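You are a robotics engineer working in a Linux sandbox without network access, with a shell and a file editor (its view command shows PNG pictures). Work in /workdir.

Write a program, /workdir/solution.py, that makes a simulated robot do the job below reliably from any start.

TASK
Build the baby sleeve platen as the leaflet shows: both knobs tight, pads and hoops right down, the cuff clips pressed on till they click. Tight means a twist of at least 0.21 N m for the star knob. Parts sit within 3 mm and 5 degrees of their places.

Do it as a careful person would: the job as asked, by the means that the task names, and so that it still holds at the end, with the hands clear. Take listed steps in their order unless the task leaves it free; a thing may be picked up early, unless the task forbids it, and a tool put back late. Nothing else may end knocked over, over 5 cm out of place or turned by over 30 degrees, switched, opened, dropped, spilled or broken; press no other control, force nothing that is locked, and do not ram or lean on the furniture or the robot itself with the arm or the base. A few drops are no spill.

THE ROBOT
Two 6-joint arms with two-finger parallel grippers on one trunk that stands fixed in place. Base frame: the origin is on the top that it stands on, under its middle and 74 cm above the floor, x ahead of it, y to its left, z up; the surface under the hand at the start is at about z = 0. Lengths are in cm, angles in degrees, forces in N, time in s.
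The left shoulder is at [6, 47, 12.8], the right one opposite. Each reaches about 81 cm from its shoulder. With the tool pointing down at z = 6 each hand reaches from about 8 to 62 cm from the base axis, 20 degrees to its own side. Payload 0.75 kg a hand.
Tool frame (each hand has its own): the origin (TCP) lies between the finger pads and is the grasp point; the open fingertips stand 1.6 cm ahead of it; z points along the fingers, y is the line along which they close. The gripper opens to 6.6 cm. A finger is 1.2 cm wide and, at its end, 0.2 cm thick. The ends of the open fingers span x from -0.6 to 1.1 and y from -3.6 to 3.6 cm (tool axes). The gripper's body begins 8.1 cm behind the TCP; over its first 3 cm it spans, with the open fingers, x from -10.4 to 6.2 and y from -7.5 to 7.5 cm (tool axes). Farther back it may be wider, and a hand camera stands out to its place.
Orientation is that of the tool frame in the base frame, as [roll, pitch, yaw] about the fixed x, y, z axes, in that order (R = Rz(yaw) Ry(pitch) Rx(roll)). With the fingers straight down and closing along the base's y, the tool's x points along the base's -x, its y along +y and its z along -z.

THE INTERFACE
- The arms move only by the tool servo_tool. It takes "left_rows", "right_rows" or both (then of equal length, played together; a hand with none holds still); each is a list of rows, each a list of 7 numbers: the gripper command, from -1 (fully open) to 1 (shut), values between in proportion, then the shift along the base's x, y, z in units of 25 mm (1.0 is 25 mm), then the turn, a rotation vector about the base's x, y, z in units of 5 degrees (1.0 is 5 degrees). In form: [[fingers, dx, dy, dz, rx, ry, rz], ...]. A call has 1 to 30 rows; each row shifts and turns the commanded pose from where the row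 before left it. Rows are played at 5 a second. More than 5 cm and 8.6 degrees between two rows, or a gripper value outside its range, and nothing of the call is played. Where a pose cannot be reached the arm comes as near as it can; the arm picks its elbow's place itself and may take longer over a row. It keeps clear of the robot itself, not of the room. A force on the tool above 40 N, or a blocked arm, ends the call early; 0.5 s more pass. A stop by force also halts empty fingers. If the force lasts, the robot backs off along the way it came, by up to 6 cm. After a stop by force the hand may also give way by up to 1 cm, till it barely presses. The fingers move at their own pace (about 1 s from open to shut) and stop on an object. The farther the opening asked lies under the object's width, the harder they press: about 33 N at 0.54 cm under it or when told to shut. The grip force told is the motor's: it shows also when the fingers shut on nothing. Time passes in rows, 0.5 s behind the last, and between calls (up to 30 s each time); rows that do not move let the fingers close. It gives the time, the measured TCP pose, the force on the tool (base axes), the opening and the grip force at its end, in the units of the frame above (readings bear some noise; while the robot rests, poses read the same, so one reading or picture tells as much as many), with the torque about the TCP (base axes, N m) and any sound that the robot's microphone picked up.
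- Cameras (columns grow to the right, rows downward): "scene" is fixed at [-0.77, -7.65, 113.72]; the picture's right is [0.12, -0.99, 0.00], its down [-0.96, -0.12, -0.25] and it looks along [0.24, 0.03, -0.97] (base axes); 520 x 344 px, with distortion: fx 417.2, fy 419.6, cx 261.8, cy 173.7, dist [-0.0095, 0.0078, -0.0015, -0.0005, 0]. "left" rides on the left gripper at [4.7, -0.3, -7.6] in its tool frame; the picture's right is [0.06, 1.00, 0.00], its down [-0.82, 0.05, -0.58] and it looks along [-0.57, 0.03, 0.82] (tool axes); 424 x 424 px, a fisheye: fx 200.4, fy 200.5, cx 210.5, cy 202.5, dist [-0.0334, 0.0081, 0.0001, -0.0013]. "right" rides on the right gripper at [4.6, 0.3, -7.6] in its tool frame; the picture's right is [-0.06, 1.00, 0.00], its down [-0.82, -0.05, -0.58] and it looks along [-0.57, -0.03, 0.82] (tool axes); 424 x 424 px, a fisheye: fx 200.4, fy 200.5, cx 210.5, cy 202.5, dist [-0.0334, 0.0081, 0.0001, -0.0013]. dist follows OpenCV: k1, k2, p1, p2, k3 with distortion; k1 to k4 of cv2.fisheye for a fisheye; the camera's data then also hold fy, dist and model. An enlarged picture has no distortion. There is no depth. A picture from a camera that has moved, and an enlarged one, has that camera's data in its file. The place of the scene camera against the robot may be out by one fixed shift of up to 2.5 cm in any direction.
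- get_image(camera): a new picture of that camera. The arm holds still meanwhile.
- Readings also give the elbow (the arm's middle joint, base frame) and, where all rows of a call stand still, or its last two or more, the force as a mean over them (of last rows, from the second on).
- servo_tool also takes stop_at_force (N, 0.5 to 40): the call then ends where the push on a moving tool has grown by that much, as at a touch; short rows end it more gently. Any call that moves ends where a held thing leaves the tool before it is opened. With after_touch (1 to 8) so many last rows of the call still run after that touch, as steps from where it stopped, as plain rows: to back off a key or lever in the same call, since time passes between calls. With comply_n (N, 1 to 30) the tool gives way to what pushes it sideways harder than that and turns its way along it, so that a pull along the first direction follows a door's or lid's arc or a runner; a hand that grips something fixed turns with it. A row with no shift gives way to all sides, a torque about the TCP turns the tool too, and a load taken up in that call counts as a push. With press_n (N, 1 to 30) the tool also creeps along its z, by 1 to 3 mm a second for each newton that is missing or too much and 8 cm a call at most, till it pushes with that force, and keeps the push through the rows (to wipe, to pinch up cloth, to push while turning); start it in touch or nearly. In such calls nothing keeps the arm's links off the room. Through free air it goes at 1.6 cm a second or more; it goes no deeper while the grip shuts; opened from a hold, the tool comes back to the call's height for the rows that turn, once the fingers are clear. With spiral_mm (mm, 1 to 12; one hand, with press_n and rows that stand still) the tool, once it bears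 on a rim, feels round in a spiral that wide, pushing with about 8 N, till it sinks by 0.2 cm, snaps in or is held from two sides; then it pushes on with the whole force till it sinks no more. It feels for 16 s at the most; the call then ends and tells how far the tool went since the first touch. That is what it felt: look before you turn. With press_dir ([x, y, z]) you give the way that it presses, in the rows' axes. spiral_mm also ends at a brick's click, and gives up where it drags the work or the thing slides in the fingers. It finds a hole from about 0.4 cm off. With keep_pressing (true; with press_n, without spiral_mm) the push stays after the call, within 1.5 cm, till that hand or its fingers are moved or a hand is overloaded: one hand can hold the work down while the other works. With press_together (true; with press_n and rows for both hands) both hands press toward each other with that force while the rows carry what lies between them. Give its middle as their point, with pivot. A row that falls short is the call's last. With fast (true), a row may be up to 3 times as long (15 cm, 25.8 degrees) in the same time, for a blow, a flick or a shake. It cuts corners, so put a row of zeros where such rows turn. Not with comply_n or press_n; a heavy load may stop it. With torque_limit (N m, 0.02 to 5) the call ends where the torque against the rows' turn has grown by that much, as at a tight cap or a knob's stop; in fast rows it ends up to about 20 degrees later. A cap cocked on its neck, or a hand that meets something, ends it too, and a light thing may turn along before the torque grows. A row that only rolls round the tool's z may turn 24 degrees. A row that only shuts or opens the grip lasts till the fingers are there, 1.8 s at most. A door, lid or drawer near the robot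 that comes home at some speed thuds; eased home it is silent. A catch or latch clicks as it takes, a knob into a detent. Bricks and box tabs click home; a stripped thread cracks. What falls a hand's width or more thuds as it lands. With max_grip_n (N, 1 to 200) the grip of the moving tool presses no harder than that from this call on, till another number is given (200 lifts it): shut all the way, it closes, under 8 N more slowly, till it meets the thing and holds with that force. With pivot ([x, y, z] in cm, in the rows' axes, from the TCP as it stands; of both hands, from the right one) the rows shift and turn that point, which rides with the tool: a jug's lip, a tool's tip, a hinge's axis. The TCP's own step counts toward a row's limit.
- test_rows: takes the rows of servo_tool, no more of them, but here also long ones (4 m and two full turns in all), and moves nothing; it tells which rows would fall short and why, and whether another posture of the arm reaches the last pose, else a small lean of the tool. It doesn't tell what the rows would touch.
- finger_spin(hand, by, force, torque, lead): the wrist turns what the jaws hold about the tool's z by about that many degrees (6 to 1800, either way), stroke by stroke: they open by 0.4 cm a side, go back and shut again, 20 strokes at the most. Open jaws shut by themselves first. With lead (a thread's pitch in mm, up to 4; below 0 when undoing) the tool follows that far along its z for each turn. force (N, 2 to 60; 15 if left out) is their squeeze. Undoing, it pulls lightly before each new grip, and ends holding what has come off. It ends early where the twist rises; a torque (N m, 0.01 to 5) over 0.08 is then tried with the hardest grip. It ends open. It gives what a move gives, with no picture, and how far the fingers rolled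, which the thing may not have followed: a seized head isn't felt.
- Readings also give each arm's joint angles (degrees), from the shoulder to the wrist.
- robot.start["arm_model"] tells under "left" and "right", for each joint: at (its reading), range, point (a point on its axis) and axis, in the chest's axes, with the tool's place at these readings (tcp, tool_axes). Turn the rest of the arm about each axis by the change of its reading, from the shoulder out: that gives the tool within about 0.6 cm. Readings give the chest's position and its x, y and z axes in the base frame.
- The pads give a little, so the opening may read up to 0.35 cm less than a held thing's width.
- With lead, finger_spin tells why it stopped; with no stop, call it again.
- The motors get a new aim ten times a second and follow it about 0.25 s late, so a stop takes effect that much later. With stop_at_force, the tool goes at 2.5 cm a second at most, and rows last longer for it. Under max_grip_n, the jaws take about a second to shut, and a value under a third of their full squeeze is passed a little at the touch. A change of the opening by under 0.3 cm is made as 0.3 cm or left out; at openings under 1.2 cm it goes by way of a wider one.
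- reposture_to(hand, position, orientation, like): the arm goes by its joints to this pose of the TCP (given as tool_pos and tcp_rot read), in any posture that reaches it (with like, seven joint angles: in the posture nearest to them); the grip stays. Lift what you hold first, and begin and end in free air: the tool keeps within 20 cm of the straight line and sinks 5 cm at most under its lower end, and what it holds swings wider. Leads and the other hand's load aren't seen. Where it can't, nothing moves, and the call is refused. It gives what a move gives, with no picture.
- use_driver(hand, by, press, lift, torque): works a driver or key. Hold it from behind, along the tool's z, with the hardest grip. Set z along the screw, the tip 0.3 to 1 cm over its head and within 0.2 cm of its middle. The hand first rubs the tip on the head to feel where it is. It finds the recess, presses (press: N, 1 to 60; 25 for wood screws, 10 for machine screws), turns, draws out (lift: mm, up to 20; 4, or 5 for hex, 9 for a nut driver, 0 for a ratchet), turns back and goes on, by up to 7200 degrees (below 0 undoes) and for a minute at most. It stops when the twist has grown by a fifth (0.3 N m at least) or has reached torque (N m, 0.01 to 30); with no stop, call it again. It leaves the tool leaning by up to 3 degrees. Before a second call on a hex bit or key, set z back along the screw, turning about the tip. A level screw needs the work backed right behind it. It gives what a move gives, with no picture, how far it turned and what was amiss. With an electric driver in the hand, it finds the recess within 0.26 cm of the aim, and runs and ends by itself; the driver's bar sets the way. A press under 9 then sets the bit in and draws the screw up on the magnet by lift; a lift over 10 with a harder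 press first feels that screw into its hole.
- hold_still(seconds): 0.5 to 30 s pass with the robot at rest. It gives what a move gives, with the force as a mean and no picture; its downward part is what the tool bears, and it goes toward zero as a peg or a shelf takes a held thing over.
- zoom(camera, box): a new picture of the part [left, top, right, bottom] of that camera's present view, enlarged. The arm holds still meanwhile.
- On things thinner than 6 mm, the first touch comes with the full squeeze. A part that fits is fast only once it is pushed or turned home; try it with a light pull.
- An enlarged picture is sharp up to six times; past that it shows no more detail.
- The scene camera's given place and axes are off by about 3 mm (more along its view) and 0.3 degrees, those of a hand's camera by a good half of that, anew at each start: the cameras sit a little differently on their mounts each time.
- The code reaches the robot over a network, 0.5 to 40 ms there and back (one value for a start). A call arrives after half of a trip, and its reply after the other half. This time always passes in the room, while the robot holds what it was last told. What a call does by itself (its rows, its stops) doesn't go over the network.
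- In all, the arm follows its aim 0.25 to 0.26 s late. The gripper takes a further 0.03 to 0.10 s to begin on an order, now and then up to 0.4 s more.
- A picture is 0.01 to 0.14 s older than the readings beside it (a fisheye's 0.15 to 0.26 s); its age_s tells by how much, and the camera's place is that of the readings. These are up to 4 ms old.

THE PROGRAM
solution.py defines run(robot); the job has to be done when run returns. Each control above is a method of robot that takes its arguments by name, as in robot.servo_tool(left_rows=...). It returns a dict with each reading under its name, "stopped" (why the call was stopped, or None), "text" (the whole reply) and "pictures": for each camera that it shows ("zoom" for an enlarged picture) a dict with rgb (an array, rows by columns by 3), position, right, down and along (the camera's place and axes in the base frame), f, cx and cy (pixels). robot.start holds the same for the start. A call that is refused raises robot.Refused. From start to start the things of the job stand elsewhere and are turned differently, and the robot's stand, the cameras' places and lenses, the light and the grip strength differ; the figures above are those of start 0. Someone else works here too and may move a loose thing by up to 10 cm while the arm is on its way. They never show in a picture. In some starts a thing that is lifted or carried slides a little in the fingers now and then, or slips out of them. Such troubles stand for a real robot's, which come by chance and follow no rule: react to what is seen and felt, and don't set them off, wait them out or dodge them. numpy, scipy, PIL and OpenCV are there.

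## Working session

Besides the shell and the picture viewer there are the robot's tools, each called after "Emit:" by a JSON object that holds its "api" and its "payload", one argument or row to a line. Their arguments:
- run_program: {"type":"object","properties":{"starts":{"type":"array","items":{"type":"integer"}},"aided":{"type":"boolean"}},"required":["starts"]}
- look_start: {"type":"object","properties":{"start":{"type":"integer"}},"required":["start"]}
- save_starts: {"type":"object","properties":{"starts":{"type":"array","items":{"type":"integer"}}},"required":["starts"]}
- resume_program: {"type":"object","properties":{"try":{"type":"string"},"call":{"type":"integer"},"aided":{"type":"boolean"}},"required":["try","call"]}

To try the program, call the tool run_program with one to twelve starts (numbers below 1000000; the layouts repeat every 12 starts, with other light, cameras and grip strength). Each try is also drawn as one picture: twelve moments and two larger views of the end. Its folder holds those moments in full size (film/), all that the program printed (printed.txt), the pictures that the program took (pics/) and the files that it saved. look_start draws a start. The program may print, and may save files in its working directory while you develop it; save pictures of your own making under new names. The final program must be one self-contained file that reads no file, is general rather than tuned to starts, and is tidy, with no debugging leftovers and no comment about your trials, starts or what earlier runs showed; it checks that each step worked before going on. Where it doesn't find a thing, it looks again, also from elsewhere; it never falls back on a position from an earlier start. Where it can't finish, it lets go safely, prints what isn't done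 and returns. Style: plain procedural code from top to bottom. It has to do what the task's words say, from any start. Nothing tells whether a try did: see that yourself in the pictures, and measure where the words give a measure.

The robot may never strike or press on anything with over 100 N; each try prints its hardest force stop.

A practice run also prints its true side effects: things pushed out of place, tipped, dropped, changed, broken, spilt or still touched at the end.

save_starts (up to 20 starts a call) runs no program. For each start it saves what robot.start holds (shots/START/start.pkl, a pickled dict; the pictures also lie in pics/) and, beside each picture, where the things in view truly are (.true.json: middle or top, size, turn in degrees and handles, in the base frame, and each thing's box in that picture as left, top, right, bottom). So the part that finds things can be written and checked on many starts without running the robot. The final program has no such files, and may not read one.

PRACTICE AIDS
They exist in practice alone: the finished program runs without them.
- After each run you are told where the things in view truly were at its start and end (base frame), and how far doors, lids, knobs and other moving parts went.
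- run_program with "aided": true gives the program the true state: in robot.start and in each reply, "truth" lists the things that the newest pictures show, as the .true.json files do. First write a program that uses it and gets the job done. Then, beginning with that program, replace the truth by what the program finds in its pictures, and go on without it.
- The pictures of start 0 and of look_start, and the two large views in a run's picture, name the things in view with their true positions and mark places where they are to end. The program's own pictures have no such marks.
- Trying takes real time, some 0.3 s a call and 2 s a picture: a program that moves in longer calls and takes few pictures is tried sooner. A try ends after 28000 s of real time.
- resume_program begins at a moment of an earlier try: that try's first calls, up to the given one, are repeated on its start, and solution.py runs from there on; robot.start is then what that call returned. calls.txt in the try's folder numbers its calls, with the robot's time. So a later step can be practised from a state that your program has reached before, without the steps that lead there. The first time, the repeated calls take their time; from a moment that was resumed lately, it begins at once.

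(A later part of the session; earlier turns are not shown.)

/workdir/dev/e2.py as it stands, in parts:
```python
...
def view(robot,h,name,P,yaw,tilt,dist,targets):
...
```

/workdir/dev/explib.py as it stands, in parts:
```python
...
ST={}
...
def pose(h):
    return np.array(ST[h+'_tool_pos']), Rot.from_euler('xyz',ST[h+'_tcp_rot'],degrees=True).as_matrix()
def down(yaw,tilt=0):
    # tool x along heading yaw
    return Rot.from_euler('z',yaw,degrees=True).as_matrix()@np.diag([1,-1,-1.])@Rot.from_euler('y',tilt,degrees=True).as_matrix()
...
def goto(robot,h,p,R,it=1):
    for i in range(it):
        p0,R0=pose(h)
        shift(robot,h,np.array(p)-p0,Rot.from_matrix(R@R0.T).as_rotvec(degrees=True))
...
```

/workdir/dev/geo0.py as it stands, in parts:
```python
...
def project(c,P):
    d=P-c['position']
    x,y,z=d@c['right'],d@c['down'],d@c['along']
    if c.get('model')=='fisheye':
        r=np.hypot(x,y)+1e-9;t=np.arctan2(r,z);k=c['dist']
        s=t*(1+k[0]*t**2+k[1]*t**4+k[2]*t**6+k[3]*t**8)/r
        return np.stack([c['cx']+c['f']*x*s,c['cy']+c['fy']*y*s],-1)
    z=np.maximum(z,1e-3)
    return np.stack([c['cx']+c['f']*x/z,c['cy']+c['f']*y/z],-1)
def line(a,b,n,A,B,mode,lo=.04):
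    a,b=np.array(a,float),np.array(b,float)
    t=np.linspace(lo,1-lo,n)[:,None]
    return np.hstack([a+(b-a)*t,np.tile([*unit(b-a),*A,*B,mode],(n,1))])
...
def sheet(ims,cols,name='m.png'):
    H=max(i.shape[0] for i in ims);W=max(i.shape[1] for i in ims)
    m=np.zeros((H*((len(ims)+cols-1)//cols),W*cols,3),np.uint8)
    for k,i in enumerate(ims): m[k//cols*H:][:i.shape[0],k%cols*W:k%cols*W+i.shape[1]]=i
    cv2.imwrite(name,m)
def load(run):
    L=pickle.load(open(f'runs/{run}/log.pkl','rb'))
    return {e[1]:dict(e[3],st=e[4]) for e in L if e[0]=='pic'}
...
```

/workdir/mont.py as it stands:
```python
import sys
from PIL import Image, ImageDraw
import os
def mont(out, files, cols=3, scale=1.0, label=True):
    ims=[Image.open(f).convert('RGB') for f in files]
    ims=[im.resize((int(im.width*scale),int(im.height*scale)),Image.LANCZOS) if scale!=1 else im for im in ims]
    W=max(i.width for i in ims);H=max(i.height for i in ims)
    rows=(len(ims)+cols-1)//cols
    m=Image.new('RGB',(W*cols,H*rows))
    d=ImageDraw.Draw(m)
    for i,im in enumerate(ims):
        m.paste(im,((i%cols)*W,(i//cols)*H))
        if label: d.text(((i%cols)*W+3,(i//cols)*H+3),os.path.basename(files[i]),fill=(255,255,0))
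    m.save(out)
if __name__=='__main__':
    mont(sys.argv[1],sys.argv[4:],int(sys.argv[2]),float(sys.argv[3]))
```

```bash
cd /workdir; python3 mont.py m.png 2 1 runs/009_start0/sc1.png runs/009_start0/sc2.png; cat > dev/e3.py <<'EOF'
import re
def run(robot):
    ST.update(robot.start)
    for h,s in(('left',1),('right',-1)):
        goto(robot,h,[30,30*s,22],down(180-30*s),2)
        def test(p,R,g=-1):
            p0,R0=pose(h)
            w=Rot.from_matrix(R@R0.T).as_rotvec(degrees=True)
            rows=[[g,*((np.array(p)-p0)/2.5),*(w/5)]]
            return robot.test_rows(**{h+'_rows':[[float(v) for v in r] for r in rows]})['text']
        for r,z,a in ((24,4,90),(24,30,90),(45,4,82),(24,10,-90)):
            p=[6+r*np.cos(np.radians(a)),s*(47-r*np.sin(np.radians(a))),z]
            print(h,r,a,np.round(p,1),test(p,down(180-a*s))[42:110])
EOF
cat dev/explib.py dev/e3.py > solution.py
```

```text
(no output)
```

View /workdir/m.png

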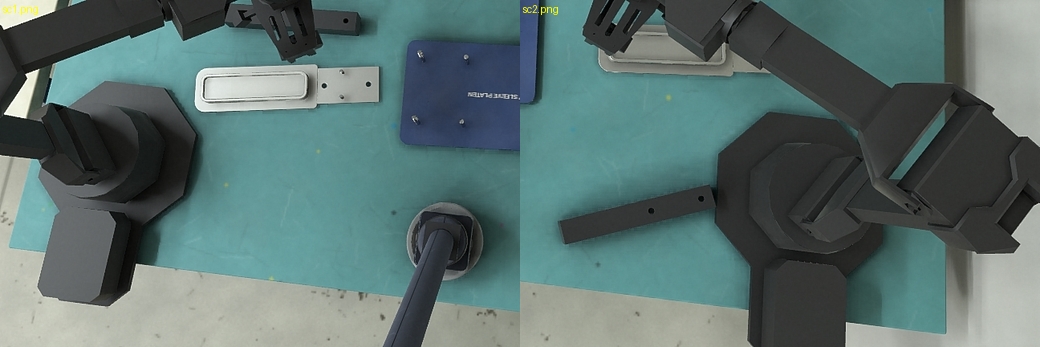

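Emit:
{"api": "run_program", "payload": {
  "starts": [9]
}}

```text
start 9: the program ran to its end; ended at 6 s after 12 calls; force stops 0; side effects: none; picture: runs/010_start9/film.png
truly, at the start (base frame, cm): platen base middle [24.5, -0.1, 3.2], turned -87.0 degrees; bed riser middle [9.3, 5.1, 1.5], turned -92.0 degrees; sleeve bed middle [8.3, 29.1, 0.8], turned 19.0 degrees; bed pad middle [37.2, 9.2, 0.5], turned -85.0 degrees; small hoop middle [44.4, 19.4, 0.7], turned 92.0 degrees; bed riser middle [25.5, -28.8, 1.5], turned -78.0 degrees; sleeve bed middle [6.7, -21.9, 0.8], turned -107.0 degrees; bed pad middle [45.2, -12.1, 0.5], turned 6.0 degrees; small hoop middle [39.9, -28.2, 0.7], turned -112.0 degrees; bridge bar middle [45.1, -5.5, 0.5], turned 78.0 degrees; cuff clip middle [34.7, 23.7, 0.8], turned 42.0 degrees; star knob middle [25.3, 35.6, 1.2], turned 129.0 degrees; cuff clip middle [26.9, -46.7, 0.8], turned -32.0 degrees; star knob middle [46.0, -50.2, 1.2], turned -47.0 degrees; leaflet middle [65.5, -1.7, 13.3], turned -93.0 degrees
truly, at the end (base frame, cm): platen base middle [24.5, -0.1, 3.2], turned -87.0 degrees; bed riser middle [9.3, 5.1, 1.5], turned -92.0 degrees; sleeve bed middle [8.3, 29.1, 0.8], turned 19.0 degrees; bed pad middle [37.2, 9.2, 0.5], turned -85.0 degrees; small hoop middle [44.4, 19.4, 0.7], turned 92.0 degrees; bed riser middle [25.5, -28.8, 1.5], turned -78.0 degrees; sleeve bed middle [6.7, -21.9, 0.8], turned -107.0 degrees; bed pad middle [45.2, -12.1, 0.5], turned 6.0 degrees; small hoop middle [39.9, -28.2, 0.7], turned -112.0 degrees; bridge bar middle [45.1, -5.5, 0.5], turned 78.0 degrees; cuff clip middle [34.7, 23.7, 0.8], turned 42.0 degrees; star knob middle [25.3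, 35.6, 1.2], turned 129.0 degrees; cuff clip middle [26.9, -46.7, 0.8], turned -32.0 degrees; star knob middle [46.0, -50.2, 1.2], turned -47.0 degrees
left 24 90 [ 6. 23.  4.] the arm would meet the robot's body; short by 6.6 cm and 13.0 degree
left 24 90 [ 6. 23. 30.] the arm would meet the robot's body; short by 5.7 cm and 14.0 degree
left 45 82 [12.3  2.4  4. ] the arm would meet the robot's body; short by 6.5 cm and 9.0 degrees
left 24 -90 [ 6. 71. 10.] the arm would meet the robot's body; short by 12.6 cm and 31.0 degre
right 24 90 [  6. -23.   4.]  the arm would meet the robot's body; short by 6.6 cm and 13.0 degre
right 24 90 [  6. -23.  30.]  the arm would meet the robot's body; short by 5.6 cm and 13.0 degre
right 45 82 [12.3 -2.4  4. ]  the arm would meet the robot's body; short by 6.3 cm and 9.0 degree
right 24 -90 [  6. -71.  10.]  the arm would meet the robot's body; short by 12.5 cm and 31.0 degr
```

```bash
cd /workdir
cat > dev/c0.py <<'EOF'
from geo0 import *
import json
np.set_printoptions(suppress=True,precision=2,linewidth=200)
def ortho(c,res=.3,z=0):
    xs=np.arange(90,-20,-res);ys=np.arange(80,-80,-res)
    P=np.stack([*np.meshgrid(xs,ys,indexing='ij'),np.full((len(xs),len(ys)),z)],-1)
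    u=project(c,P).astype(np.float32)
    return cv2.remap(c['rgb'],u[...,0],u[...,1],cv2.INTER_LINEAR)
ims=[]
for i in range(12):
    s=pickle.load(open(f'shots/{i}/start.pkl','rb'))
    o=[]
    for cam in('scene','left','right'):
        c=s['pictures'][cam];f=c['rgb'].reshape(-1,3).astype(float)+1
        m=(f[:,1]>f[:,0]*1.2)&(f[:,2]>f[:,0]*1.15)&(f[:,1]>60)&(f[:,2]<f[:,1]*1.25)
        o.append(np.median(f[m],0))
    print(i,o)
    if i in(0,1,4,9):
        im=ortho(s['pictures']['scene'])[:,:,::-1].copy()
        for th in json.load(open(f'shots/{i}/pics/000_scene.true.json'))['things']:
            x,y,_=th['centre'];cv2.drawMarker(im,(int((80-y)/.3),int((90-x)/.3)),(255,0,255),0,8)
        for y in(-70,-60,60,70): cv2.line(im,(int((80-y)/.3),0),(int((80-y)/.3),400),(0,255,255))
        for x in(-10,70,80): cv2.line(im,(0,int((90-x)/.3)),(600,int((90-x)/.3)),(0,255,255))
        ims.append(im)
sheet(ims,2)
p=load('006_start0')
for n in list(p)[::6]:
    f=p[n]['rgb'].reshape(-1,3).astype(float)+1
    m=(f[:,1]>f[:,0]*1.2)&(f[:,2]>f[:,0]*1.15)&(f[:,1]>60)&(f[:,2]<f[:,1]*1.25)
    t=np.median(f[m],0);print(n,t,np.log(t/t[1]))
EOF
python3 dev/c0.py
```

```text
0 [array([ 80., 127., 125.]), array([ 91., 145., 145.]), array([ 87., 138., 137.])]
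1 [array([ 88., 135., 136.]), array([122., 175., 169.]), array([127., 182., 172.])]
2 [array([ 77., 116., 117.]), array([ 84., 128., 130.]), array([100., 153., 153.])]
3 [array([ 90., 133., 126.]), array([108., 159., 153.]), array([109., 162., 159.])]
4 [array([ 72., 109., 106.]), array([110., 165., 162.]), array([114., 176., 173.])]
5 [array([114., 163., 156.]), array([138., 193., 181.]), array([109., 156., 149.])]
6 [array([112., 159., 145.]), array([117., 165., 151.]), array([125., 173., 156.])]
7 [array([ 96., 146., 142.]), array([ 98., 144., 139.]), array([104., 157., 152.])]
8 [array([111., 169., 164.]), array([117., 179., 177.]), array([110., 165., 160.])]
9 [array([ 77., 119., 118.]), array([103., 157., 155.]), array([ 79., 120., 117.])]
10 [array([ 85., 128., 127.]), array([ 94., 139., 133.]), array([ 93., 140., 138.])]
11 [array([ 88., 129., 121.]), array([ 97., 142., 136.]), array([ 92., 135., 123.])]
knobA [ 94. 150. 150.] [-0.47  0.    0.  ]
clipB [ 98. 153. 152.] [-0.45  0.   -0.01]
hoopA [ 97. 154. 154.] [-0.46  0.    0.  ]
risA [ 92. 144. 143.] [-0.45  0.   -0.01]
risB_1 [ 77. 122. 120.] [-0.46  0.   -0.02]
bedA_3 [ 90. 145. 144.] [-0.48  0.   -0.01]
bedC_0 [101. 161. 161.] [-0.47  0.    0.  ]
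bedD_1 [ 90. 141. 142.] [-0.45  0.    0.01]
baseB [ 92. 145. 145.] [-0.45  0.    0.  ]
padA_1 [ 84. 134. 133.] [-0.47  0.   -0.01]
barA_2 [ 94. 143. 145.] [-0.42  0.    0.01]
```

View /workdir/m.png

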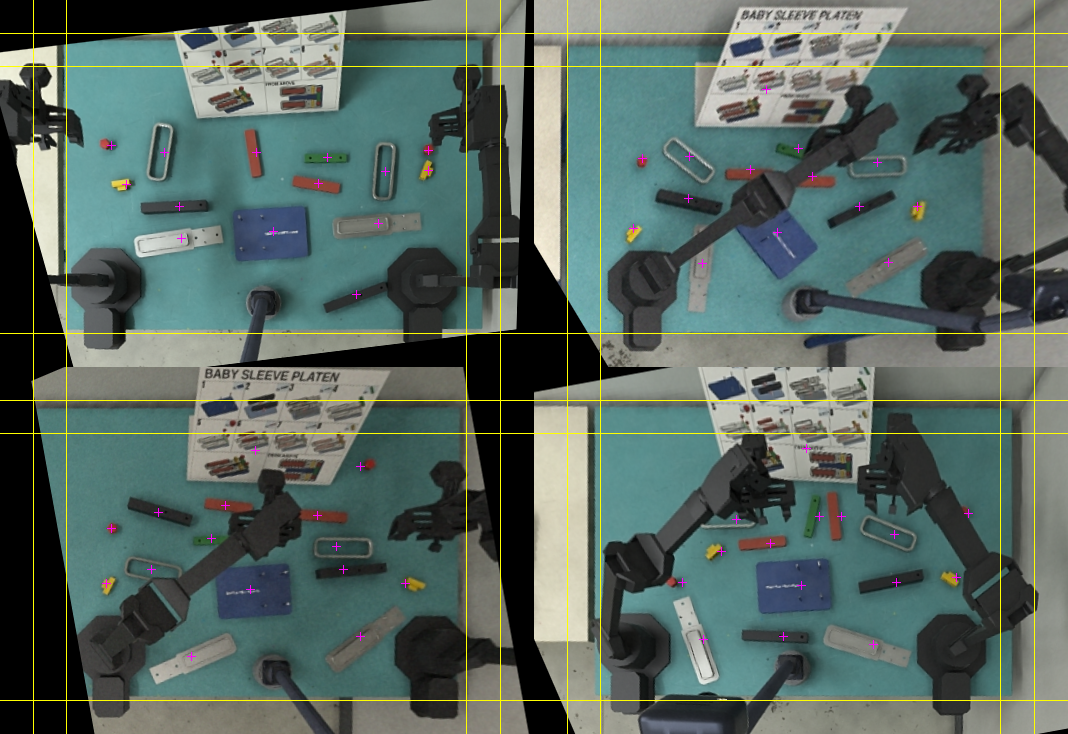

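```bash
cd /workdir; mkdir -p src; cat > src/00_head.py <<'EOF'
"""Build the baby sleeve platen.

The scene camera finds the parts; the hand cameras then measure every part, and the
place it goes to, by fitting its known edges.  Lengths are in cm, angles in degrees.
A pose is a 4 x 4 matrix; a part's own frame has its origin in the middle of its
underside, and x along its length.
"""
import itertools

import cv2
import numpy as np
from scipy.ndimage import gaussian_filter1d
from scipy.spatial.transform import Rotation


# ---------------------------------------------------------------- poses

def unit(v):
    return v / (np.linalg.norm(v, axis=-1, keepdims=True) + 1e-12)


def turn(vector):
    """Rotation matrix of a rotation vector in degrees."""
    return cv2.Rodrigues(np.radians(np.asarray(vector, float)))[0]


def pose(x=0.0, y=0.0, z=0.0, yaw=0.0, pitch=0.0, roll=0.0):
    T = np.eye(4)
    T[:3, :3] = turn([0, 0, yaw]) @ turn([0, pitch, 0]) @ turn([roll, 0, 0])
    T[:3, 3] = x, y, z
    return T


def inv(T):
    S = np.eye(4)
    S[:3, :3] = T[:3, :3].T
    S[:3, 3] = -S[:3, :3] @ T[:3, 3]
    return S


def apply(T, points):
    return np.asarray(points, float) @ T[:3, :3].T + T[:3, 3]


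def moved(T, step):
    """T shifted by step[:3] and turned about its own origin by step[3:] (base axes)."""
    S = T.copy()
    S[:3, :3] = turn(step[3:6]) @ T[:3, :3]
    S[:3, 3] += step[:3]
    return S


def raised(T, height):
    return moved(T, np.array([0, 0, height, 0, 0, 0.0]))


def gap(T, S):
    """The step that takes T to S."""
    angle = Rotation.from_matrix(S[:3, :3] @ T[:3, :3].T).as_rotvec(degrees=True)
    return np.r_[S[:3, 3] - T[:3, 3], angle]


def heading(T):
    return np.degrees(np.arctan2(T[1, 0], T[0, 0]))


def lean(T):
    return np.degrees(np.arccos(np.clip(T[2, 2], -1, 1)))


def size(v):
    return float(np.linalg.norm(v))


def skew(v):
    return np.array([[0, -v[2], v[1]], [v[2], 0, -v[0]], [-v[1], v[0], 0]])


EOF
cat > src/10_shapes.py <<'EOF'
# ---------------------------------------------------------------- shapes
# An edge point is a row: place, tangent, the normals of its two faces, and its sort.
# OUTLINE points count only where the part ends against what lies behind it, FACE
# points whenever their first face is seen; DETAIL points have no telling colour.

OUTLINE, FACE, DETAIL = 0, 1, 2
UP, DOWN = (0, 0, 1), (0, 0, -1)


def line(a, b, face, other, sort, step=0.3):
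    a, b = np.array(a, float), np.array(b, float)
    n = max(1, round(size(b - a) / step))
    along = (np.arange(n)[:, None] + 0.5) / n
    return np.hstack([a + (b - a) * along, np.tile([*unit(b - a), *face, *other, sort], (n, 1))])


def loop(corners, z, sort, face=UP, step=0.3, closed=True):
    """Level edges through the corners, with the material on their left."""
    ends = zip(corners, np.roll(corners, -1, 0) if closed else corners[1:])
    return np.vstack([line((*a, z), (*b, z), face, unit(np.array([b[1] - a[1], a[0] - b[0], 0])), sort, step)
                      for a, b in ends])


def oblong(x0, x1, half, radius=0.0, radius_low=None):
    """Corners of a rounded rectangle, anticlockwise."""
    low = radius if radius_low is None else radius_low
    corners = []
    for k, (x, y, r) in enumerate([(x1, half, radius), (x0, half, low), (x0, -half, low), (x1, -half, radius)]):
        middle = np.array([x - r * (1 if k in (0, 3) else -1), y - r * np.sign(y)])
        for a in np.radians(90 * k + np.linspace(0, 90, 5 if r else 1)):
            corners.append(middle + r * np.array([np.cos(a), np.sin(a)]))
    return np.array(corners)


def ring(x, y, radius, n=14):
    a = np.arange(n) * 2 * np.pi / n
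    return np.c_[x + radius * np.cos(a), y + radius * np.sin(a)] + 0 * a[:, None]


def circle(x, y, z, radius, sort=DETAIL, face=UP, n=14):
    return loop(ring(x, y, radius / np.cos(np.pi / n), n), z, sort, face, step=9)


def prism(corners, z0, z1, step=0.3, posts=False):
    """Outline edges of an upright prism; with posts, its upright edges too."""
    edges = [loop(corners, z1, OUTLINE, UP, step), loop(corners, z0, OUTLINE, DOWN, step)]
    if posts:
        sides = np.roll(corners, -1, 0) - corners
        normals = unit(np.c_[sides[:, 1], -sides[:, 0], np.zeros(len(sides))])
        edges += [line((*c, z0), (*c, z1), n, m, OUTLINE, step)
                  for c, n, m in zip(corners, normals, np.roll(normals, 1, 0))]
    return np.vstack(edges)


def block(x0, x1, y0, y1, z0, z1):
    """A convex solid as rows (normal, offset): inside is normal . p <= offset."""
    return np.c_[np.vstack([np.eye(3), -np.eye(3)]), [x1, y1, z1, -x0, -y0, -z0]]


def placed(solids, T, margin=0.0):
    normals = solids[..., :3] @ T[:3, :3].T
    return np.concatenate([normals, (solids[..., 3] + normals @ T[:3, 3] + margin)[..., None]], -1)


EOF
cat > src/20_vision.py <<'EOF'
# ---------------------------------------------------------------- pictures

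def project(pic, points):
    d = points - pic['position']
    x, y, z = d @ pic['right'], d @ pic['down'], d @ pic['along']
    k = pic.get('dist')
    if pic.get('model') == 'fisheye':
        r = np.hypot(x, y) + 1e-9
        t = np.arctan2(r, z)
        scale = t * (1 + k[0] * t ** 2 + k[1] * t ** 4 + k[2] * t ** 6 + k[3] * t ** 8) / r
        x, y = x * scale, y * scale
    else:
        z = np.maximum(z, 1e-3)
        x, y = x / z, y / z
        if k is not None:
            r2 = np.minimum(x * x + y * y, 2.0)
            scale = 1 + k[0] * r2 + k[1] * r2 ** 2 + k[4] * r2 ** 3
            x, y = (x * scale + 2 * k[2] * x * y + k[3] * (r2 + 2 * x * x),
                    y * scale + 2 * k[3] * x * y + k[2] * (r2 + 2 * y * y))
    return np.stack([pic['cx'] + pic['f'] * x, pic['cy'] + pic.get('fy', pic['f']) * y], -1)


def in_view(pic, uv, margin=2.0):
    height, width = pic['rgb'].shape[:2]
    u, v = uv[..., 0], uv[..., 1]
    seen = (u > margin) & (u < width - 1 - margin) & (v > margin) & (v < height - 1 - margin)
    if pic.get('model') == 'fisheye':
        seen &= np.hypot(u - pic['cx'], v - pic['cy']) < 0.495 * width - margin
    return seen


def hidden(eye, points, solids):
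    """Which points lie behind one of the solids, seen from the eye."""
    if not len(solids) or not len(points):
        return np.zeros(len(points), bool)
    normals = solids[..., :3].reshape(-1, 3)
    room = (solids[..., 3].ravel() - normals @ eye)[None]
    rate = (points - eye) @ normals.T
    rate[np.abs(rate) < 1e-9] = 1e-9
    at = room / rate
    shape = (len(points),) + solids.shape[:2]
    enter = np.where(rate < 0, at, -9.0).reshape(shape).max(2)
    leave = np.where(rate > 0, at, 9.0).reshape(shape).min(2)
    return (np.maximum(enter, 0) < np.minimum(leave, 1)).any(1)


def table_colour(rgb):
    """Median colour of the teal top in a picture, or None."""
    f = rgb.reshape(-1, 3)[::7].astype(np.float32) + 1
    r, g, b = f.T
    teal = (g > 1.25 * r) & (b > 1.15 * r) & (b < 1.2 * g) & (b > 0.8 * g) & (g > 50)
    return np.median(f[teal], 0) if teal.sum() > 150 else None


def ramp(value, zero, one):
    return np.clip((value - zero) / (one - zero), 0, 1)


def likeness(rgb, colour):
    """How much white-balanced pixels look like the named colour, 0 to 1."""
    logs = np.log(np.maximum(rgb, 0) + 4)
    a, b = logs[..., 0] - logs[..., 1], logs[..., 2] - logs[..., 1]
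    if colour == 'blue':
        return ramp(b, 0.12, 0.28) * ramp(a, 0.2, 0.0)
    if colour == 'red':
        return ramp(a, 0.25, 0.55)
    if colour == 'green':
        return ramp(b, -0.18, -0.38) * ramp(a, -0.15, -0.3)
    if colour == 'yellow':
        return ramp(b, -0.45, -0.85) * ramp(a, -0.3, -0.12) * ramp(a, 0.6, 0.4)
    if colour == 'teal':
        return ramp(a, -0.2, -0.33) * ramp(np.abs(b), 0.28, 0.15)
    neutral = ramp(a, -0.32, -0.15) * ramp(a, 0.4, 0.22) * ramp(np.abs(b), 0.36, 0.22)
    if colour == 'black':
        return ramp(rgb[..., 1], 105, 80) * np.maximum(neutral, ramp(rgb[..., 1], 65, 50))
    return neutral * ramp(rgb[..., 1], 62, 85)


def balanced(pic, gains):
    """The picture with a white-balanced float copy of its pixels."""
    return dict(pic, img=pic['rgb'].astype(np.float32) * gains.astype(np.float32))


def white_gains(rgb):
    table = table_colour(rgb)
    return np.ones(3) if table is None else np.array([0.64, 1.0, 1.0]) * table[1] / table


def sample(img, uv):
    uv = uv.astype(np.float32)
    return cv2.remap(img, uv[..., 0], uv[..., 1], cv2.INTER_LINEAR, borderMode=cv2.BORDER_REPLICATE)


# ---------------------------------------------------------------- edge fitting

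def seen_edges(pic, edges, T, solids):
    """Indices, places, pixels and outward picture normals of the edge points in view."""
    R = T[:3, :3]
    points = apply(T, edges[:, :3])
    to_eye = unit(pic['position'] - points)
    first = np.sum(to_eye * (edges[:, 6:9] @ R.T), 1)
    second = np.sum(to_eye * (edges[:, 9:12] @ R.T), 1)
    uv = project(pic, points)
    seen = np.where(edges[:, 12] == OUTLINE, (first > 0) != (second > 0), first > 0.15)
    seen &= (to_eye @ pic['along'] < -0.3) & in_view(pic, uv, 4)
    index = np.nonzero(seen)[0]
    index = index[~hidden(pic['position'], points[index], solids)]
    points, uv = points[index], uv[index]
    tangent = unit(project(pic, points + 0.01 * edges[index, 3:6] @ R.T) - uv)
    normal = np.c_[-tangent[:, 1], tangent[:, 0]]
    away = edges[index, 9:12] + edges[index, 6:9] * (edges[index, 12:13] == OUTLINE)
    outward = project(pic, points + 0.01 * away @ R.T) - uv
    normal *= np.where(np.sum(outward * normal, 1) < 0, -1, 1)[:, None]
    return index, points, uv, normal


def match_edges(pic, edges, colour, T, solids, reach):
    """Search across each visible edge point for the picture's edge, within reach (cm).

    Gives the points' indices, the pixels found, the normals, the pixels per cm, and
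    a mask of the points that found an edge."""
    index, points, uv, normal = seen_edges(pic, edges, T, solids)
    if not len(index):
        return index, uv, normal, np.zeros(0), np.zeros(0, bool)
    d = points - pic['position']
    scale = pic['f'] / (np.linalg.norm(d, axis=1) if pic.get('model') == 'fisheye' else d @ pic['along'])
    span = np.clip(reach * scale, 1.5, 45)[:, None]
    pitch = 0.5 if span.max() < 10 else 1.0
    offsets = np.arange(-np.ceil(span.max()) - 4, np.ceil(span.max()) + 4.1, pitch)
    across = uv[:, None] + offsets[None, :, None] * normal[:, None]
    tangent = np.c_[normal[:, 1], -normal[:, 0]][:, None]
    profile = sum(sample(pic['img'], across + k * tangent) for k in (-1.3, 0, 1.3)) / 3
    slope = np.linalg.norm(gaussian_filter1d(profile, 0.8 / pitch, axis=1, order=1, mode='nearest'), axis=2) / pitch
    own = likeness(profile, colour)
    shift = int(2.5 / pitch)
    inside, outside = np.roll(own, shift, 1), np.roll(own, -shift, 1)
    fitting = inside * (1.15 - outside)
    weight = np.where(edges[index, 12:13] == DETAIL, 0.8, fitting)
    peak = (slope >= np.roll(slope, 1, 1)) & (slope > np.roll(slope, -1, 1)) & (np.abs(offsets) <= span)
    score = np.where(peak & (slope > 2.0), np.sqrt(slope), 0) * weight * np.exp(-0.6 * (offsets / span) ** 2)
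    best = np.clip(score.argmax(1), 1, len(offsets) - 2)
    rows = np.arange(len(index))
    before, top, after = (slope[rows, best + k] for k in (-1, 0, 1))
    found = offsets[best] + pitch * np.clip(0.5 * (before - after) / np.minimum(before - 2 * top + after, -1e-6), -1, 1)
    return index, uv + found[:, None] * normal, normal, scale, score[rows, best] > 0.35


def edge_rows(pic, points, found, normal, origin):
    """Residuals (pixels) and their change with a step of the body about the origin."""
    uv = project(pic, points)
    slope = np.stack([np.sum((project(pic, points + 0.001 * e) - uv) * normal, 1) for e in np.eye(3)], 1) / 0.001
    return np.sum((found - uv) * normal, 1), np.hstack([slope, np.radians(np.cross(points - origin, slope))])


def fit_pose(pics, shapes, start, spread, blockers=(), reaches=(0.6, 0.3, 0.15, 0.08), prior=None):
    """Pose of a rigid group of shapes, given as (kind, pose within the group).

    spread is the prior's standard deviation along and about the group's own axes.
    Gives the pose, its covariance (base axes), and the share and the number of the
    visible edge points that agree with it."""
    prior = start if prior is None else prior
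    axes = np.kron(np.eye(2), prior[:3, :3])
    stiff = axes @ np.diag(1 / np.asarray(spread, float) ** 2) @ axes.T
    blockers = np.reshape(blockers, (-1, 6, 4))
    T, info, share, count = start.copy(), stiff, 0.0, 0
    for reach in reaches:
        solids = np.concatenate([blockers] + [placed(SHAPES[k]['solids'], T @ S, -0.03) for k, S in shapes])
        matches, visible = [], 0
        for pic, (kind, S) in itertools.product(pics, shapes):
            edges = SHAPES[kind]['edges']
            index, found, normal, scale, ok = match_edges(pic, edges, SHAPES[kind]['colour'], T @ S, solids, reach)
            plain = edges[index, 12] != DETAIL
            visible += plain.sum()
            if ok.any():
                matches.append((pic, apply(S, edges[index[ok], :3]), found[ok], normal[ok], scale[ok], plain[ok]))
        if not matches:
            return T, np.linalg.inv(stiff), 0.0, 0
        scale, plain = (np.concatenate([m[k] for m in matches]) for k in (4, 5))
        noise = np.hypot(0.25, 0.008 * scale)
        for tighten in (0.5, 0.3, 0.2, 0.12):
            parts = [edge_rows(pic, apply(T, p), found, normal, T[:3, 3]) for pic, p, found, normal, _, _ in matches]
            miss, rows = (np.concatenate(x) for x in zip(*parts))
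            width = np.maximum(1.5 * noise, tighten * reach * scale)
            weight = 1 / (1 + (miss / width) ** 2) ** 2 / np.maximum(noise, width / 3) ** 2 / 9
            info = stiff + rows.T @ (rows * weight[:, None])
            T = moved(T, np.linalg.solve(info, rows.T @ (weight * miss) + stiff @ gap(T, prior)))
        count = int(np.sum(plain & (np.abs(miss) < np.hypot(0.8, 0.035 * scale))))
        share = count / max(visible, 1)
    return T, np.linalg.inv(info), share, count


EOF
cat > dev/gl.py <<'EOF'
import pickle,sys,glob
_src=''.join(open(f).read() for f in sorted(glob.glob('/workdir/src/[0-9]*.py')))
exec(compile(_src,'/workdir/dev/_all.py','exec'))
open('/workdir/dev/_all.py','w').write(_src)
if 'SHAPES' not in globals(): SHAPES={}
from scipy.optimize import least_squares
np.set_printoptions(suppress=True,precision=2,linewidth=200)
def load(run):
    L=pickle.load(open(f'/workdir/runs/{run}/log.pkl','rb'))
    o={};g={}
    for e in L:
        if e[0]!='pic': continue
        if e[2] not in g: g[e[2]]=white_gains(e[3]['rgb'])
        o[e[1]]=dict(balanced(e[3],g[e[2]]),st=e[4],cam=e[2])
    return o
def group(pics,name,fish=True):
    return [p for n,p in pics.items() if n.startswith(name+'_') or (fish and n==name)]
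def draw(p,shapes,T,sc=1.5,blockers=(),im=None,reach=.1):
    if im is None: im=cv2.resize(p['rgb'][:,:,::-1],None,fx=sc,fy=sc,interpolation=cv2.INTER_CUBIC)
    solids=np.concatenate([np.reshape(blockers,(-1,6,4))]+[placed(SHAPES[k]['solids'],T@S,-.03) for k,S in shapes])
    for k,S in shapes:
        i,pt,uv,n=seen_edges(p,SHAPES[k]['edges'],T@S,solids)
        i,f,n,s,ok=match_edges(p,SHAPES[k]['edges'],SHAPES[k]['colour'],T@S,solids,reach)
        good=ok&(np.linalg.norm(f-uv,axis=1)<np.hypot(.8,.035*s))
        for u,g in zip(uv,good):
            cv2.circle(im,(int(((u[0]+.5)*sc-.5)*16),int(((u[1]+.5)*sc-.5)*16)),14,(0,255,255) if g else (255,0,255),-1,cv2.LINE_AA,4)
    return im
def sheet(ims,cols,name='/workdir/m.png'):
    H=max(i.shape[0] for i in ims);W=max(i.shape[1] for i in ims)
    m=np.zeros((H*((len(ims)+cols-1)//cols),W*cols,3),np.uint8)
    for k,i in enumerate(ims): m[k//cols*H:][:i.shape[0],k%cols*W:k%cols*W+i.shape[1]]=i
    cv2.imwrite(name,m)
def bundle(kind,make,par,free,groups,reaches,spread=(1,1,1,3,3,3),verbose=True):
    """groups: [T,pics,Tprior]; make(par)->edges with constant count"""
    par=dict(par)
    for reach in reaches:
        SHAPES[kind]['edges']=E=make(par);obs=[]
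        for gi,g in enumerate(groups):
            for p in g[1]:
                i,f,n,s,ok=match_edges(p,E,SHAPES[kind]['colour'],g[0],placed(SHAPES[kind]['solids'],g[0],-.03),reach)
                if ok.any(): obs.append((gi,p,i[ok],f[ok],n[ok],np.hypot(.25,max(.006,reach/8)*s[ok])))
        nf=len(free)
        def res(x):
            q=dict(par);q.update({k:par[k]+x[i] for i,k in enumerate(free)})
            E2=make(q)
            if len(E2)!=len(E): raise ValueError('count')
            Ts=[moved(g[0],x[nf+6*i:][:6]) for i,g in enumerate(groups)]
            o=[np.sum((project(p,apply(Ts[gi],E2[i,:3]))-f)*n,1)/sg for gi,p,i,f,n,sg in obs]
            return np.concatenate(o+[x[:nf]/.3]+[gap(T,g[2])/spread for T,g in zip(Ts,groups)])
        sol=least_squares(res,np.zeros(nf+6*len(groups)),loss='cauchy',max_nfev=12,diff_step=None,x_scale=.1)
        for i,k in enumerate(free): par[k]+=sol.x[i]
        for i,g in enumerate(groups): g[0]=moved(g[0],sol.x[nf+6*i:][:6])
    sd=np.sqrt(np.diag(np.linalg.pinv(sol.jac.T@sol.jac)))
    if verbose: print(' '.join('%s=%.3f(%.3f)'%(k,par[k],sd[i]) for i,k in enumerate(free)),'med',np.median(abs(sol.fun)).round(2))
    SHAPES[kind]['edges']=make(par)
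    return par
def scaled(E,**kw): return E
EOF
cat > dev/g_base.py <<'EOF'
from gl import *
pics=load('005_start0');p6=load('006_start0')
SHAPES['base']=dict(colour='blue',edges=prism(oblong(-10.75,10.75,7.5,1.2),0,.8),solids=np.array([block(-10.4,10.4,-7.2,7.2,0,.8)]))
T0=pose(20.5,-1.9,0,94)
names=['b%02d'%i for i in range(15)]
G=[]
import time
for n in names+['baseA','baseB']:
    ps=group(pics if n in names else p6,n);t=time.time()
    T,C,sh,c=fit_pose(ps,[('base',np.eye(4))],T0,[2,2,1,3,3,3],reaches=(1.6,1,.6,.3,.15,.08))
    print(n,ps[0]['st']['left_joint angles'],gap(T0,T),np.sqrt(np.diag(C)),round(sh,2),c,round(time.time()-t,2))
    G.append([T,ps,T0])
pickle.dump([g[0] for g in G],open('dev/baseT.pkl','wb'))
# triangulate pin tops with bright blobs
for nm,q in (('stud',[8.7,4.3,6.4]),('stud',[8.7,-4.3,6.4]),('pin',[2.4,4.3,4.9]),('pin',[2.4,-4.3,4.9])):
    ims=[]
    for T,ps,_ in G:
        for p in ps[1:]:
            u=project(p,apply(T,q));f=p['f']/((apply(T,q)-p['position'])@p['along'])
            if f>28 and in_view(p,u,20):
                M=np.array([[60/f,0,60-u[0]*60/f],[0,60/f,60-u[1]*60/f]])
                im=cv2.warpAffine(p['rgb'][:,:,::-1],M,(120,120),flags=cv2.INTER_CUBIC);cv2.drawMarker(im,(60,60),(255,0,255),0,6);ims.append(im)
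    print(nm,len(ims));sheet(ims[:14],14,'dev/t_%s%d.png'%(nm,q[1]>0))
sheet([cv2.imread('dev/t_%s.png'%n) for n in('stud0','stud1','pin0','pin1')],1)
EOF
python3 dev/g_base.py
```

```text
b00 [70.6, 20.0, 0.0, 75.7, 0.2, 84.4, -15.4] [ 0.2  -0.93  0.17 -1.29 -1.17  0.31] [0.01 0.01 0.02 0.11 0.2  0.05] 0.77 450 0.06
b01 [70.7, 20.0, 0.0, 75.7, 0.0, 84.1, -15.5] [ 0.21 -0.87  0.2  -1.34 -1.05  0.49] [0.01 0.01 0.01 0.1  0.19 0.05] 0.92 539 0.06
b02 [72.3, 28.8, 0.0, 69.2, -0.2, 81.9, -13.8] [ 0.13 -0.92  0.14 -1.18 -1.09  0.45] [0.01 0.01 0.01 0.1  0.22 0.05] 0.85 481 0.06
b03 [71.8, 24.7, 0.0, 75.9, -0.4, 79.5, 32.2] [ 0.14 -0.54  0.37 -1.67 -0.84  0.71] [0.01 0.01 0.02 0.16 0.28 0.06] 0.58 324 0.05
b04 [71.8, 24.5, 0.0, 76.2, -0.3, 79.0, 72.2] [-0.19 -0.66  0.28 -1.74 -1.42  0.4 ] [0.01 0.01 0.01 0.14 0.23 0.06] 0.51 296 0.05
b05 [71.8, 24.5, 0.0, 75.8, -0.2, 79.0, 121.9] [-0.37 -0.98  0.29 -1.92 -1.03  0.52] [0.01 0.01 0.01 0.12 0.17 0.05] 0.8 426 0.05
b06 [71.8, 24.8, 0.0, 75.8, -0.2, 79.2, 165.8] [-0.27 -0.86  0.21 -1.24 -1.26  0.43] [0.01 0.02 0.01 0.14 0.22 0.05] 0.75 373 0.05
b07 [71.0, 25.5, 0.0, 75.5, 0.4, 79.1, 71.0] [ 0.02 -0.67  0.14 -1.53 -1.3   0.57] [0.01 0.02 0.01 0.14 0.21 0.05] 0.63 372 0.06
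b08 [71.5, 25.5, 0.0, 74.8, 0.2, 79.8, -69.2] [ 0.11 -1.23 -0.05 -1.71 -1.29  0.37] [0.01 0.01 0.03 0.18 0.28 0.07] 0.61 340 0.06
b09 [71.5, 24.8, 0.0, 76.1, -0.1, 79.2, -108.6] [-0.01 -0.99  0.32 -1.33 -1.5   0.42] [0.01 0.01 0.01 0.16 0.15 0.05] 0.77 459 0.06
b10 [72.4, 35.3, 0.0, 58.6, -5.9, 110.7, -14.3] [ 0.24 -0.9  -0.04 -1.38 -1.5   0.41] [0.02 0.01 0.02 0.2  0.48 0.07] 0.81 423 0.05
b11 [68.4, 9.4, 0.0, 98.8, 10.2, 48.1, -22.4] [ 0.2  -0.66  0.47 -1.25 -0.81  0.58] [0.01 0.01 0.01 0.08 0.17 0.05] 0.72 449 0.05
b12 [76.5, 10.5, 0.0, 81.9, 0.3, 84.8, -10.1] [ 0.18 -0.91  0.42 -1.33 -1.38  0.56] [0.01 0.01 0.02 0.12 0.24 0.06] 0.87 529 0.06
b13 [61.9, 21.6, 0.0, 65.4, -0.2, 93.0, -24.3] [ 0.43 -0.98  0.07 -1.62 -1.44  0.61] [0.01 0.01 0.03 0.21 0.3  0.07] 0.77 488 0.05
b14 [66.8, 4.1, 0.0, 82.6, 0.1, 93.5, -19.3] [ 0.55 -1.07  0.46 -1.87 -0.98  0.63] [0.01 0.01 0.03 0.13 0.23 0.07] 0.88 570 0.05
baseA [76.7, -29.8, 0.0, 130.5, -14.3, 62.3, 59.1] [-0.11 -0.83  0.24  2.89 -0.51  0.06] [0.01 0.06 0.05 0.17 0.11 0.03] 0.55 508 0.07
baseB [67.9, 19.2, 0.0, 89.8, -3.8, 61.5, 19.5] [-0.01 -0.59  0.33 -1.49 -0.87  0.24] [0.01 0.01 0.01 0.07 0.24 0.05] 0.82 423 0.06
stud 2
stud 2
pin 0Traceback (most recent call last):
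  File "/workdir/dev/g_base.py", line 23, in <module>
    print(nm,len(ims));sheet(ims[:14],14,'dev/t_%s%d.png'%(nm,q[1]>0))
                       ~~~~~^^^^^^^^^^^^^^^^^^^^^^^^^^^^^^^^^^^^^^^^^^
  File "/workdir/dev/gl.py", line 29, in sheet
    H=max(i.shape[0] for i in ims);W=max(i.shape[1] for i in ims)
ValueError: max() iterable argument is empty
```

```bash
cd /workdir; cat > dev/t1.py <<'EOF'
from gl import *
pics=load('005_start0');p6=load('006_start0')
def cmp(f,z):
    H,W=z['rgb'].shape[:2]
    v,u=np.mgrid[:H,:W]
    d=z['along']+((u-z['cx'])/z['f'])[...,None]*z['right']+((v-z['cy'])/z['f'])[...,None]*z['down']
    uv=project(f,z['position']+d*15)
    a=cv2.cvtColor(sample(f['img'],uv),cv2.COLOR_RGB2GRAY);b=cv2.cvtColor(z['img'],cv2.COLOR_RGB2GRAY)
    b=cv2.GaussianBlur(b,(0,0),.7*z['f']/f['f'])
    M=np.eye(2,3,dtype=np.float32)
    try:
        cc,M=cv2.findTransformECC(b,a,M,cv2.MOTION_AFFINE,(3,60,1e-6),None,1)
    except Exception as e: return None
    c=np.array([W/2,H/2,1]);return round(z['f']/f['f'],1),uv[H//2,W//2].round(),((M@c-c[:2])*f['f']/z['f']).round(2),((M[:,:2]-np.eye(2))*1000).round(1).ravel()
for n in ['b02','b04','b06','b11']:
    print(n,cmp(pics[n],pics[n+'_2']))
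for n in p6:
    if n[-2]=='_' and n[:3] in('bed','cli','bar'): print(n,cmp(p6[n[:-2]],p6[n]))
s=load('004_start0') if 0 else None
L=pickle.load(open('runs/004_start0/log.pkl','rb'));st=pickle.load(open('shots/0/start.pkl','rb'))
f=balanced(st['pictures']['scene'],np.ones(3))
for n in list(L)[:10]:
    print(n,cmp(f,balanced(L[n],np.ones(3))))
EOF
python3 dev/t1.py
```

```text
b02 (2.0, array([210., 213.]), array([-0.34,  0.52]), array([ 4.7, -2.2, -0.7, -2.5]))
b04 (2.0, array([210., 213.]), array([-1.22, -1.92]), array([-1.2, 14.6,  0.6, -2.1]))
b06 (2.0, array([210., 213.]), array([-0.23, -1.02]), array([-1.9,  0.8,  3.5,  1.8]))
b11 (2.0, array([210., 213.]), array([-0.21,  1.82]), array([ 8.3,  0.9,  2.9, -2.8]))
clipA_0 (3.2, array([204., 136.]), array([-0.65, -0.55]), array([ 1.7, -0.2, -2. ,  6.9]))
clipB_0 (3.6, array([203., 139.]), array([-0.6 , -0.42]), array([-0.2, -0.5, -6.5,  0.2]))
clipC_0 (3.2, array([204., 135.]), array([-0.26, -0.57]), array([ 4.1, -6.4, -2.1, -0.1]))
clipD_0 (4.7, array([209., 143.]), array([-0.81, -0.57]), array([16.1, -4.2, 12.1, -2.2]))
bedA_0 (1.8, array([205., 123.]), array([-0.41, -0.22]), array([ 3.4, -0. ,  1. ,  0.8]))
bedA_1 (2.8, array([209.,  86.]), array([-0.44, -0.23]), array([ 3.9,  0.3, -3. , -0.2]))
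bedA_2 (3.9, array([205., 169.]), array([-0.51, -0.33]), array([6.1, 1.8, 4.8, 0.9]))
bedA_3 (4.0, array([203., 208.]), array([-0.59, -0.22]), array([10.3, -3.9,  3.7, 10.5]))
bedB_0 (1.9, array([205., 130.]), array([-0.55, -0.42]), array([4.1, 0.8, 0.5, 2. ]))
bedB_1 (4.0, array([203., 207.]), array([-0.51, -0.24]), array([ 7.3, -1.2, -2.3, -2.7]))
bedB_2 (1.8, array([215.,  36.]), array([-0.56, -0.4 ]), array([ 2.7,  0.7, -6.5,  3.7]))
bedC_0 (1.3, array([151.,  71.]), array([-0.7, -0.1]), array([ 1.8,  2. , -0.4, -0.9]))
bedC_1 (3.9, array([187.,  88.]), array([-0.87, -0.28]), array([-10.7,   3.1,  13.4,  10.8]))
bedC_2 (4.5, array([162., 119.]), array([-0.8 , -0.23]), array([ 2.4,  2.6, 10.1,  4.5]))
bedC_3 (4.8, array([146., 141.]), array([-0.75, -0.24]), array([ 3.5, -3.9,  9.5,  9. ]))
bedD_0 (1.8, array([204., 120.]), array([-0.19, -0.78]), array([ 0.4, -1.5,  0.4,  3.9]))
bedD_1 (3.5, array([239., 137.]), array([ 0.02, -0.85]), array([-4.9, -1.2,  5. ,  6.5]))
barA_0 (1.8, array([216., 118.]), array([-0.39, -0.41]), array([ 3.1, -0.3,  0.7,  1.6]))
barA_1 (3.6, array([210.,  72.]), array([-0.51, -0.86]), array([ 39.5,  -6.2,  11. , -19.5]))
barA_2 (5.9, array([216., 193.]), array([-0.59, -0.5 ]), array([ 21.4,  -9.5,  41. , -19.9]))
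barB_0 (1.5, array([220., 117.]), array([-0.35, -0.26]), array([ 1.8, -1.1, -0.4, -0.4]))
barB_1 (4.9, array([150., 146.]), array([-0.62, -0.42]), array([-14. ,   0.4,   9.9,   1.7]))
barB_2 (4.6, array([281., 139.]), array([-0.43, -0.39]), array([ 2.5,  1.6, -2.8,  4. ]))
p00 (4.7, array([250., 195.]), array([-0.03, -0.3 ]), array([ -1.2,   3.1,   1.9, -14.3]))
p01 (6.0, array([154., 158.]), array([-0.19, -0.46]), array([-1.1,  7.6, -1.3, -6.4]))
p02 (4.7, array([150., 192.]), array([-0.3 , -0.45]), array([ 4.6, -2.3,  0.5,  4. ]))
p03 (6.0, array([243., 115.]), array([ 0.04, -0.06]), array([-10.2,  -0.4,   8.3, -18.1]))
p04 (6.0, array([149., 103.]), array([-0.26, -0.45]), array([ 3. ,  1.9,  4.2, -4.5]))
p05 (6.0, array([335., 279.]), array([-0.18, -0.12]), array([ -3.6,  -7.3,  -5.8, -12. ]))
p06 (4.7, array([366., 202.]), array([-0.24, -0.25]), array([ 6.4, -4. ,  3.3,  8.8]))
p07 (6.0, array([304., 153.]), array([-0.08, -0.28]), array([ 0.9,  2.5, -3.2,  7.9]))
p08 (6.0, array([375., 149.]), array([-0.17, -0.44]), array([-4.3,  0.2, -0.6,  1.3]))
p09 (6.0, array([316., 128.]), array([-0.14, -0.36]), array([-4.3,  4. ,  1.6, -6.9]))
```

```bash
cd /workdir; python3 - <<'EOF'
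s=open('src/20_vision.py').read()
s=s.replace("""pic['cx'] + pic['f'] * x, pic['cy'] + pic.get('fy', pic['f']) * y], -1)""","""pic['cx'] + pic['f'] * x, pic['cy'] + pic.get('fy', pic['f']) * y], -1) - 0.5""")
open('src/20_vision.py','w').write(s)
s=open('dev/gl.py').read()
s=s.replace("""        nf=len(free)
""","""        nf=len(free);D=[]
        for k in free:
            E2=make({**par,k:par[k]+1e-5})
            if len(E2)!=len(E): E2=2*E-make({**par,k:par[k]-1e-5})
            D.append((E2-E)/1e-5)
""").replace("""            q=dict(par);q.update({k:par[k]+x[i] for i,k in enumerate(free)})
            E2=make(q)
            if len(E2)!=len(E): raise ValueError('count')
""","""            E2=E+sum(x[i]*D[i] for i in range(nf))
""")
open('dev/gl.py','w').write(s)
EOF
cat > dev/g_parts.py <<'EOF'
from gl import *
p6=load('006_start0');I=np.eye(4)
def tilt0(ps,T):
    # rough arm error seen in start 0
    return T
def go(kind,colour,solids,make,par,free,T0,names,coarse=(1.5,1,.6,.3,.15),fine=(.2,.12,.08,.05),spread=(1,1,1,3,3,3)):
    SHAPES[kind]=dict(colour=colour,edges=make(par),solids=np.array(solids))
    G=[]
    for n in names:
        T,C,sh,c=fit_pose(group(p6,n),[(kind,I)],T0,spread,reaches=coarse)
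        G.append([T,group(p6,n,False),T0])
    par=bundle(kind,make,par,free,G,fine,spread)
    for n,g in zip(names,G): print('  ',n,gap(T0,g[0]))
    return G
ims=[]
def riser(q):
    return np.vstack([prism(oblong(-9.5,9.5,q['hw']),0,3,posts=True),circle(q['h1'],0,3,q['r']),circle(q['h2'],0,3,q['r'])])
G=go('riser','black',[block(-9.5,9.5,-1.4,1.4,0,3)],riser,dict(hw=1.4,h1=7.95,h2=1.55,r=.37),['h1','h2','r'],pose(28.1,26.2,0,-87),['risA','risB'])
ims+=[draw(G[0][1][0],[('riser',I)],G[0][0],1),draw(G[1][1][1],[('riser',I)],G[1][0],1)]
def bar(q):
    return np.vstack([prism(oblong(-6.2,6.2,q['hw']),0,1,posts=True),circle(q['h1'],0,1,q['r']),circle(q['h2'],0,1,q['r'])])
G=go('bar','green',[block(-6.2,6.2,-1.2,1.2,0,1)],bar,dict(hw=1.2,h1=4.4,h2=-4.4,r=.37),['hw','h1','h2','r'],pose(42.7,-18.2,0,90),['barA','barB'])
ims+=[draw(G[0][1][0],[('bar',I)],G[0][0],1),draw(G[1][1][1],[('bar',I)],G[1][0],1)]
def pad(q):
    return prism(oblong(-7,7,q['hw'],q['r']),0,.9)
G=go('pad','red',[block(-6.8,6.8,-1.4,1.4,0,.9)],pad,dict(hw=1.5,r=.5),['hw','r'],pose(44.2,3.2,0,-171),['padA','padB'])
ims+=[draw(G[0][1][0],[('pad',I)],G[0][0],1),draw(G[1][1][0],[('pad',I)],G[1][0],1)]
def hoop(q):
    return np.vstack([loop(oblong(-8.4,8.4,q['hw'],q['r']),1.3,FACE),loop(oblong(-q['ix'],q['ix'],q['iy'],q['ir'])[::-1],q['iz'],FACE)])
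G=go('hoop','metal',[block(-1,1,-1,1,-1,-.9)],hoop,dict(hw=2.9,r=1.6,ix=7.6,iy=2.1,ir=.9,iz=1.15),['hw','r','ix','iy','ir','iz'],pose(44.4,30.7,0,171),['hoopA','hoopB'])
ims+=[draw(G[0][1][1],[('hoop',I)],G[0][0],1),draw(G[1][1][0],[('hoop',I)],G[1][0],1)]
def bed(q):
    t=q['t']
    head=oblong(-13.1,q['sh'],3.2,q['r1'],q['r0'])
    out=np.vstack([[[13.1,-q['nw']],[13.1,q['nw']],[q['sh']+1e-3,q['nw']]],head,[[q['sh']+1e-3,-q['nw']]]])
    e=[loop(out,t,FACE),circle(q['h1'],0,t,q['r']),circle(q['h2'],0,t,q['r'])]
    if 'px' in q:
        e+=[circle(q['px'],s*q['py'],q['pz'],q['pr']) for s in(1,-1)]
        e+=[loop(oblong(q['a0'],q['a1'],q['ay'],q['ar']),q['az'],DETAIL),loop(oblong(q['b0'],q['b1'],q['by'],q['br']),q['az'],DETAIL)]
    return np.vstack(e)
par=dict(t=.4,sh=4.3,r1=.6,r0=1.6,nw=2.5,h1=11.6,h2=5.2,r=.37)
G=go('bed','metal',[block(-11.5,3,-1.9,1.9,0,1.2)],bed,par,['sh','r1','r0','nw','h1','h2','r'],pose(18.5,25.5,0,-81),['bedA','bedB','bedC','bedD'])
ims+=[draw(G[i][1][j],[('bed',I)],G[i][0],1) for i,j in((0,0),(0,2),(1,2),(2,2))]
pickle.dump([g[0] for g in G],open('dev/bedT.pkl','wb'))
sheet(ims,4)
EOF
python3 dev/g_parts.py
```

```text
h1=7.995(0.004) h2=1.651(0.008) r=0.367(0.002) med 0.33
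   risA [ 0.21 -0.5  -0.06 -0.72 -1.49  0.5 ]
   risB [-0.01 -0.26 -0.08 -0.72 -1.63  0.6 ]
hw=1.189(0.001) h1=4.552(0.005) h2=-4.502(0.005) r=0.384(0.002) med 0.63
   barA [-0.43  0.15 -0.22  1.12  1.56 -4.14]
   barB [ 0.01  0.11 -0.19  1.28  2.1  -4.04]
hw=1.491(0.003) r=0.555(0.010) med 0.25
   padA [-0.01 -0.35  0.01 -1.9  -2.3   0.79]
   padB [-0.09 -0.3   0.38 -0.82 -0.96  0.49]
hw=2.912(0.002) r=1.898(0.010) ix=7.635(0.006) iy=2.118(0.002) ir=1.057(0.008) iz=1.153(0.011) med 0.42
   hoopA [ 0.24 -0.01  0.12 -0.6  -2.    0.71]
   hoopB [ 1.2   0.61  0.41 -1.37 -8.46 -2.59]
sh=4.304(0.008) r1=0.518(0.014) r0=1.528(0.007) nw=2.598(0.001) h1=11.599(0.003) h2=4.670(0.007) r=0.367(0.002) med 0.49
   bedA [-0.04 -0.48 -0.26 -1.74 -1.41  0.64]
   bedB [ 0.21 -0.4   0.03 -1.53 -1.2   0.61]
   bedC [-0.15 -0.93  0.03 -2.07 -0.76 -0.09]
   bedD [ 0.08 -0.1   0.24 -1.52 -2.69  0.47]
```

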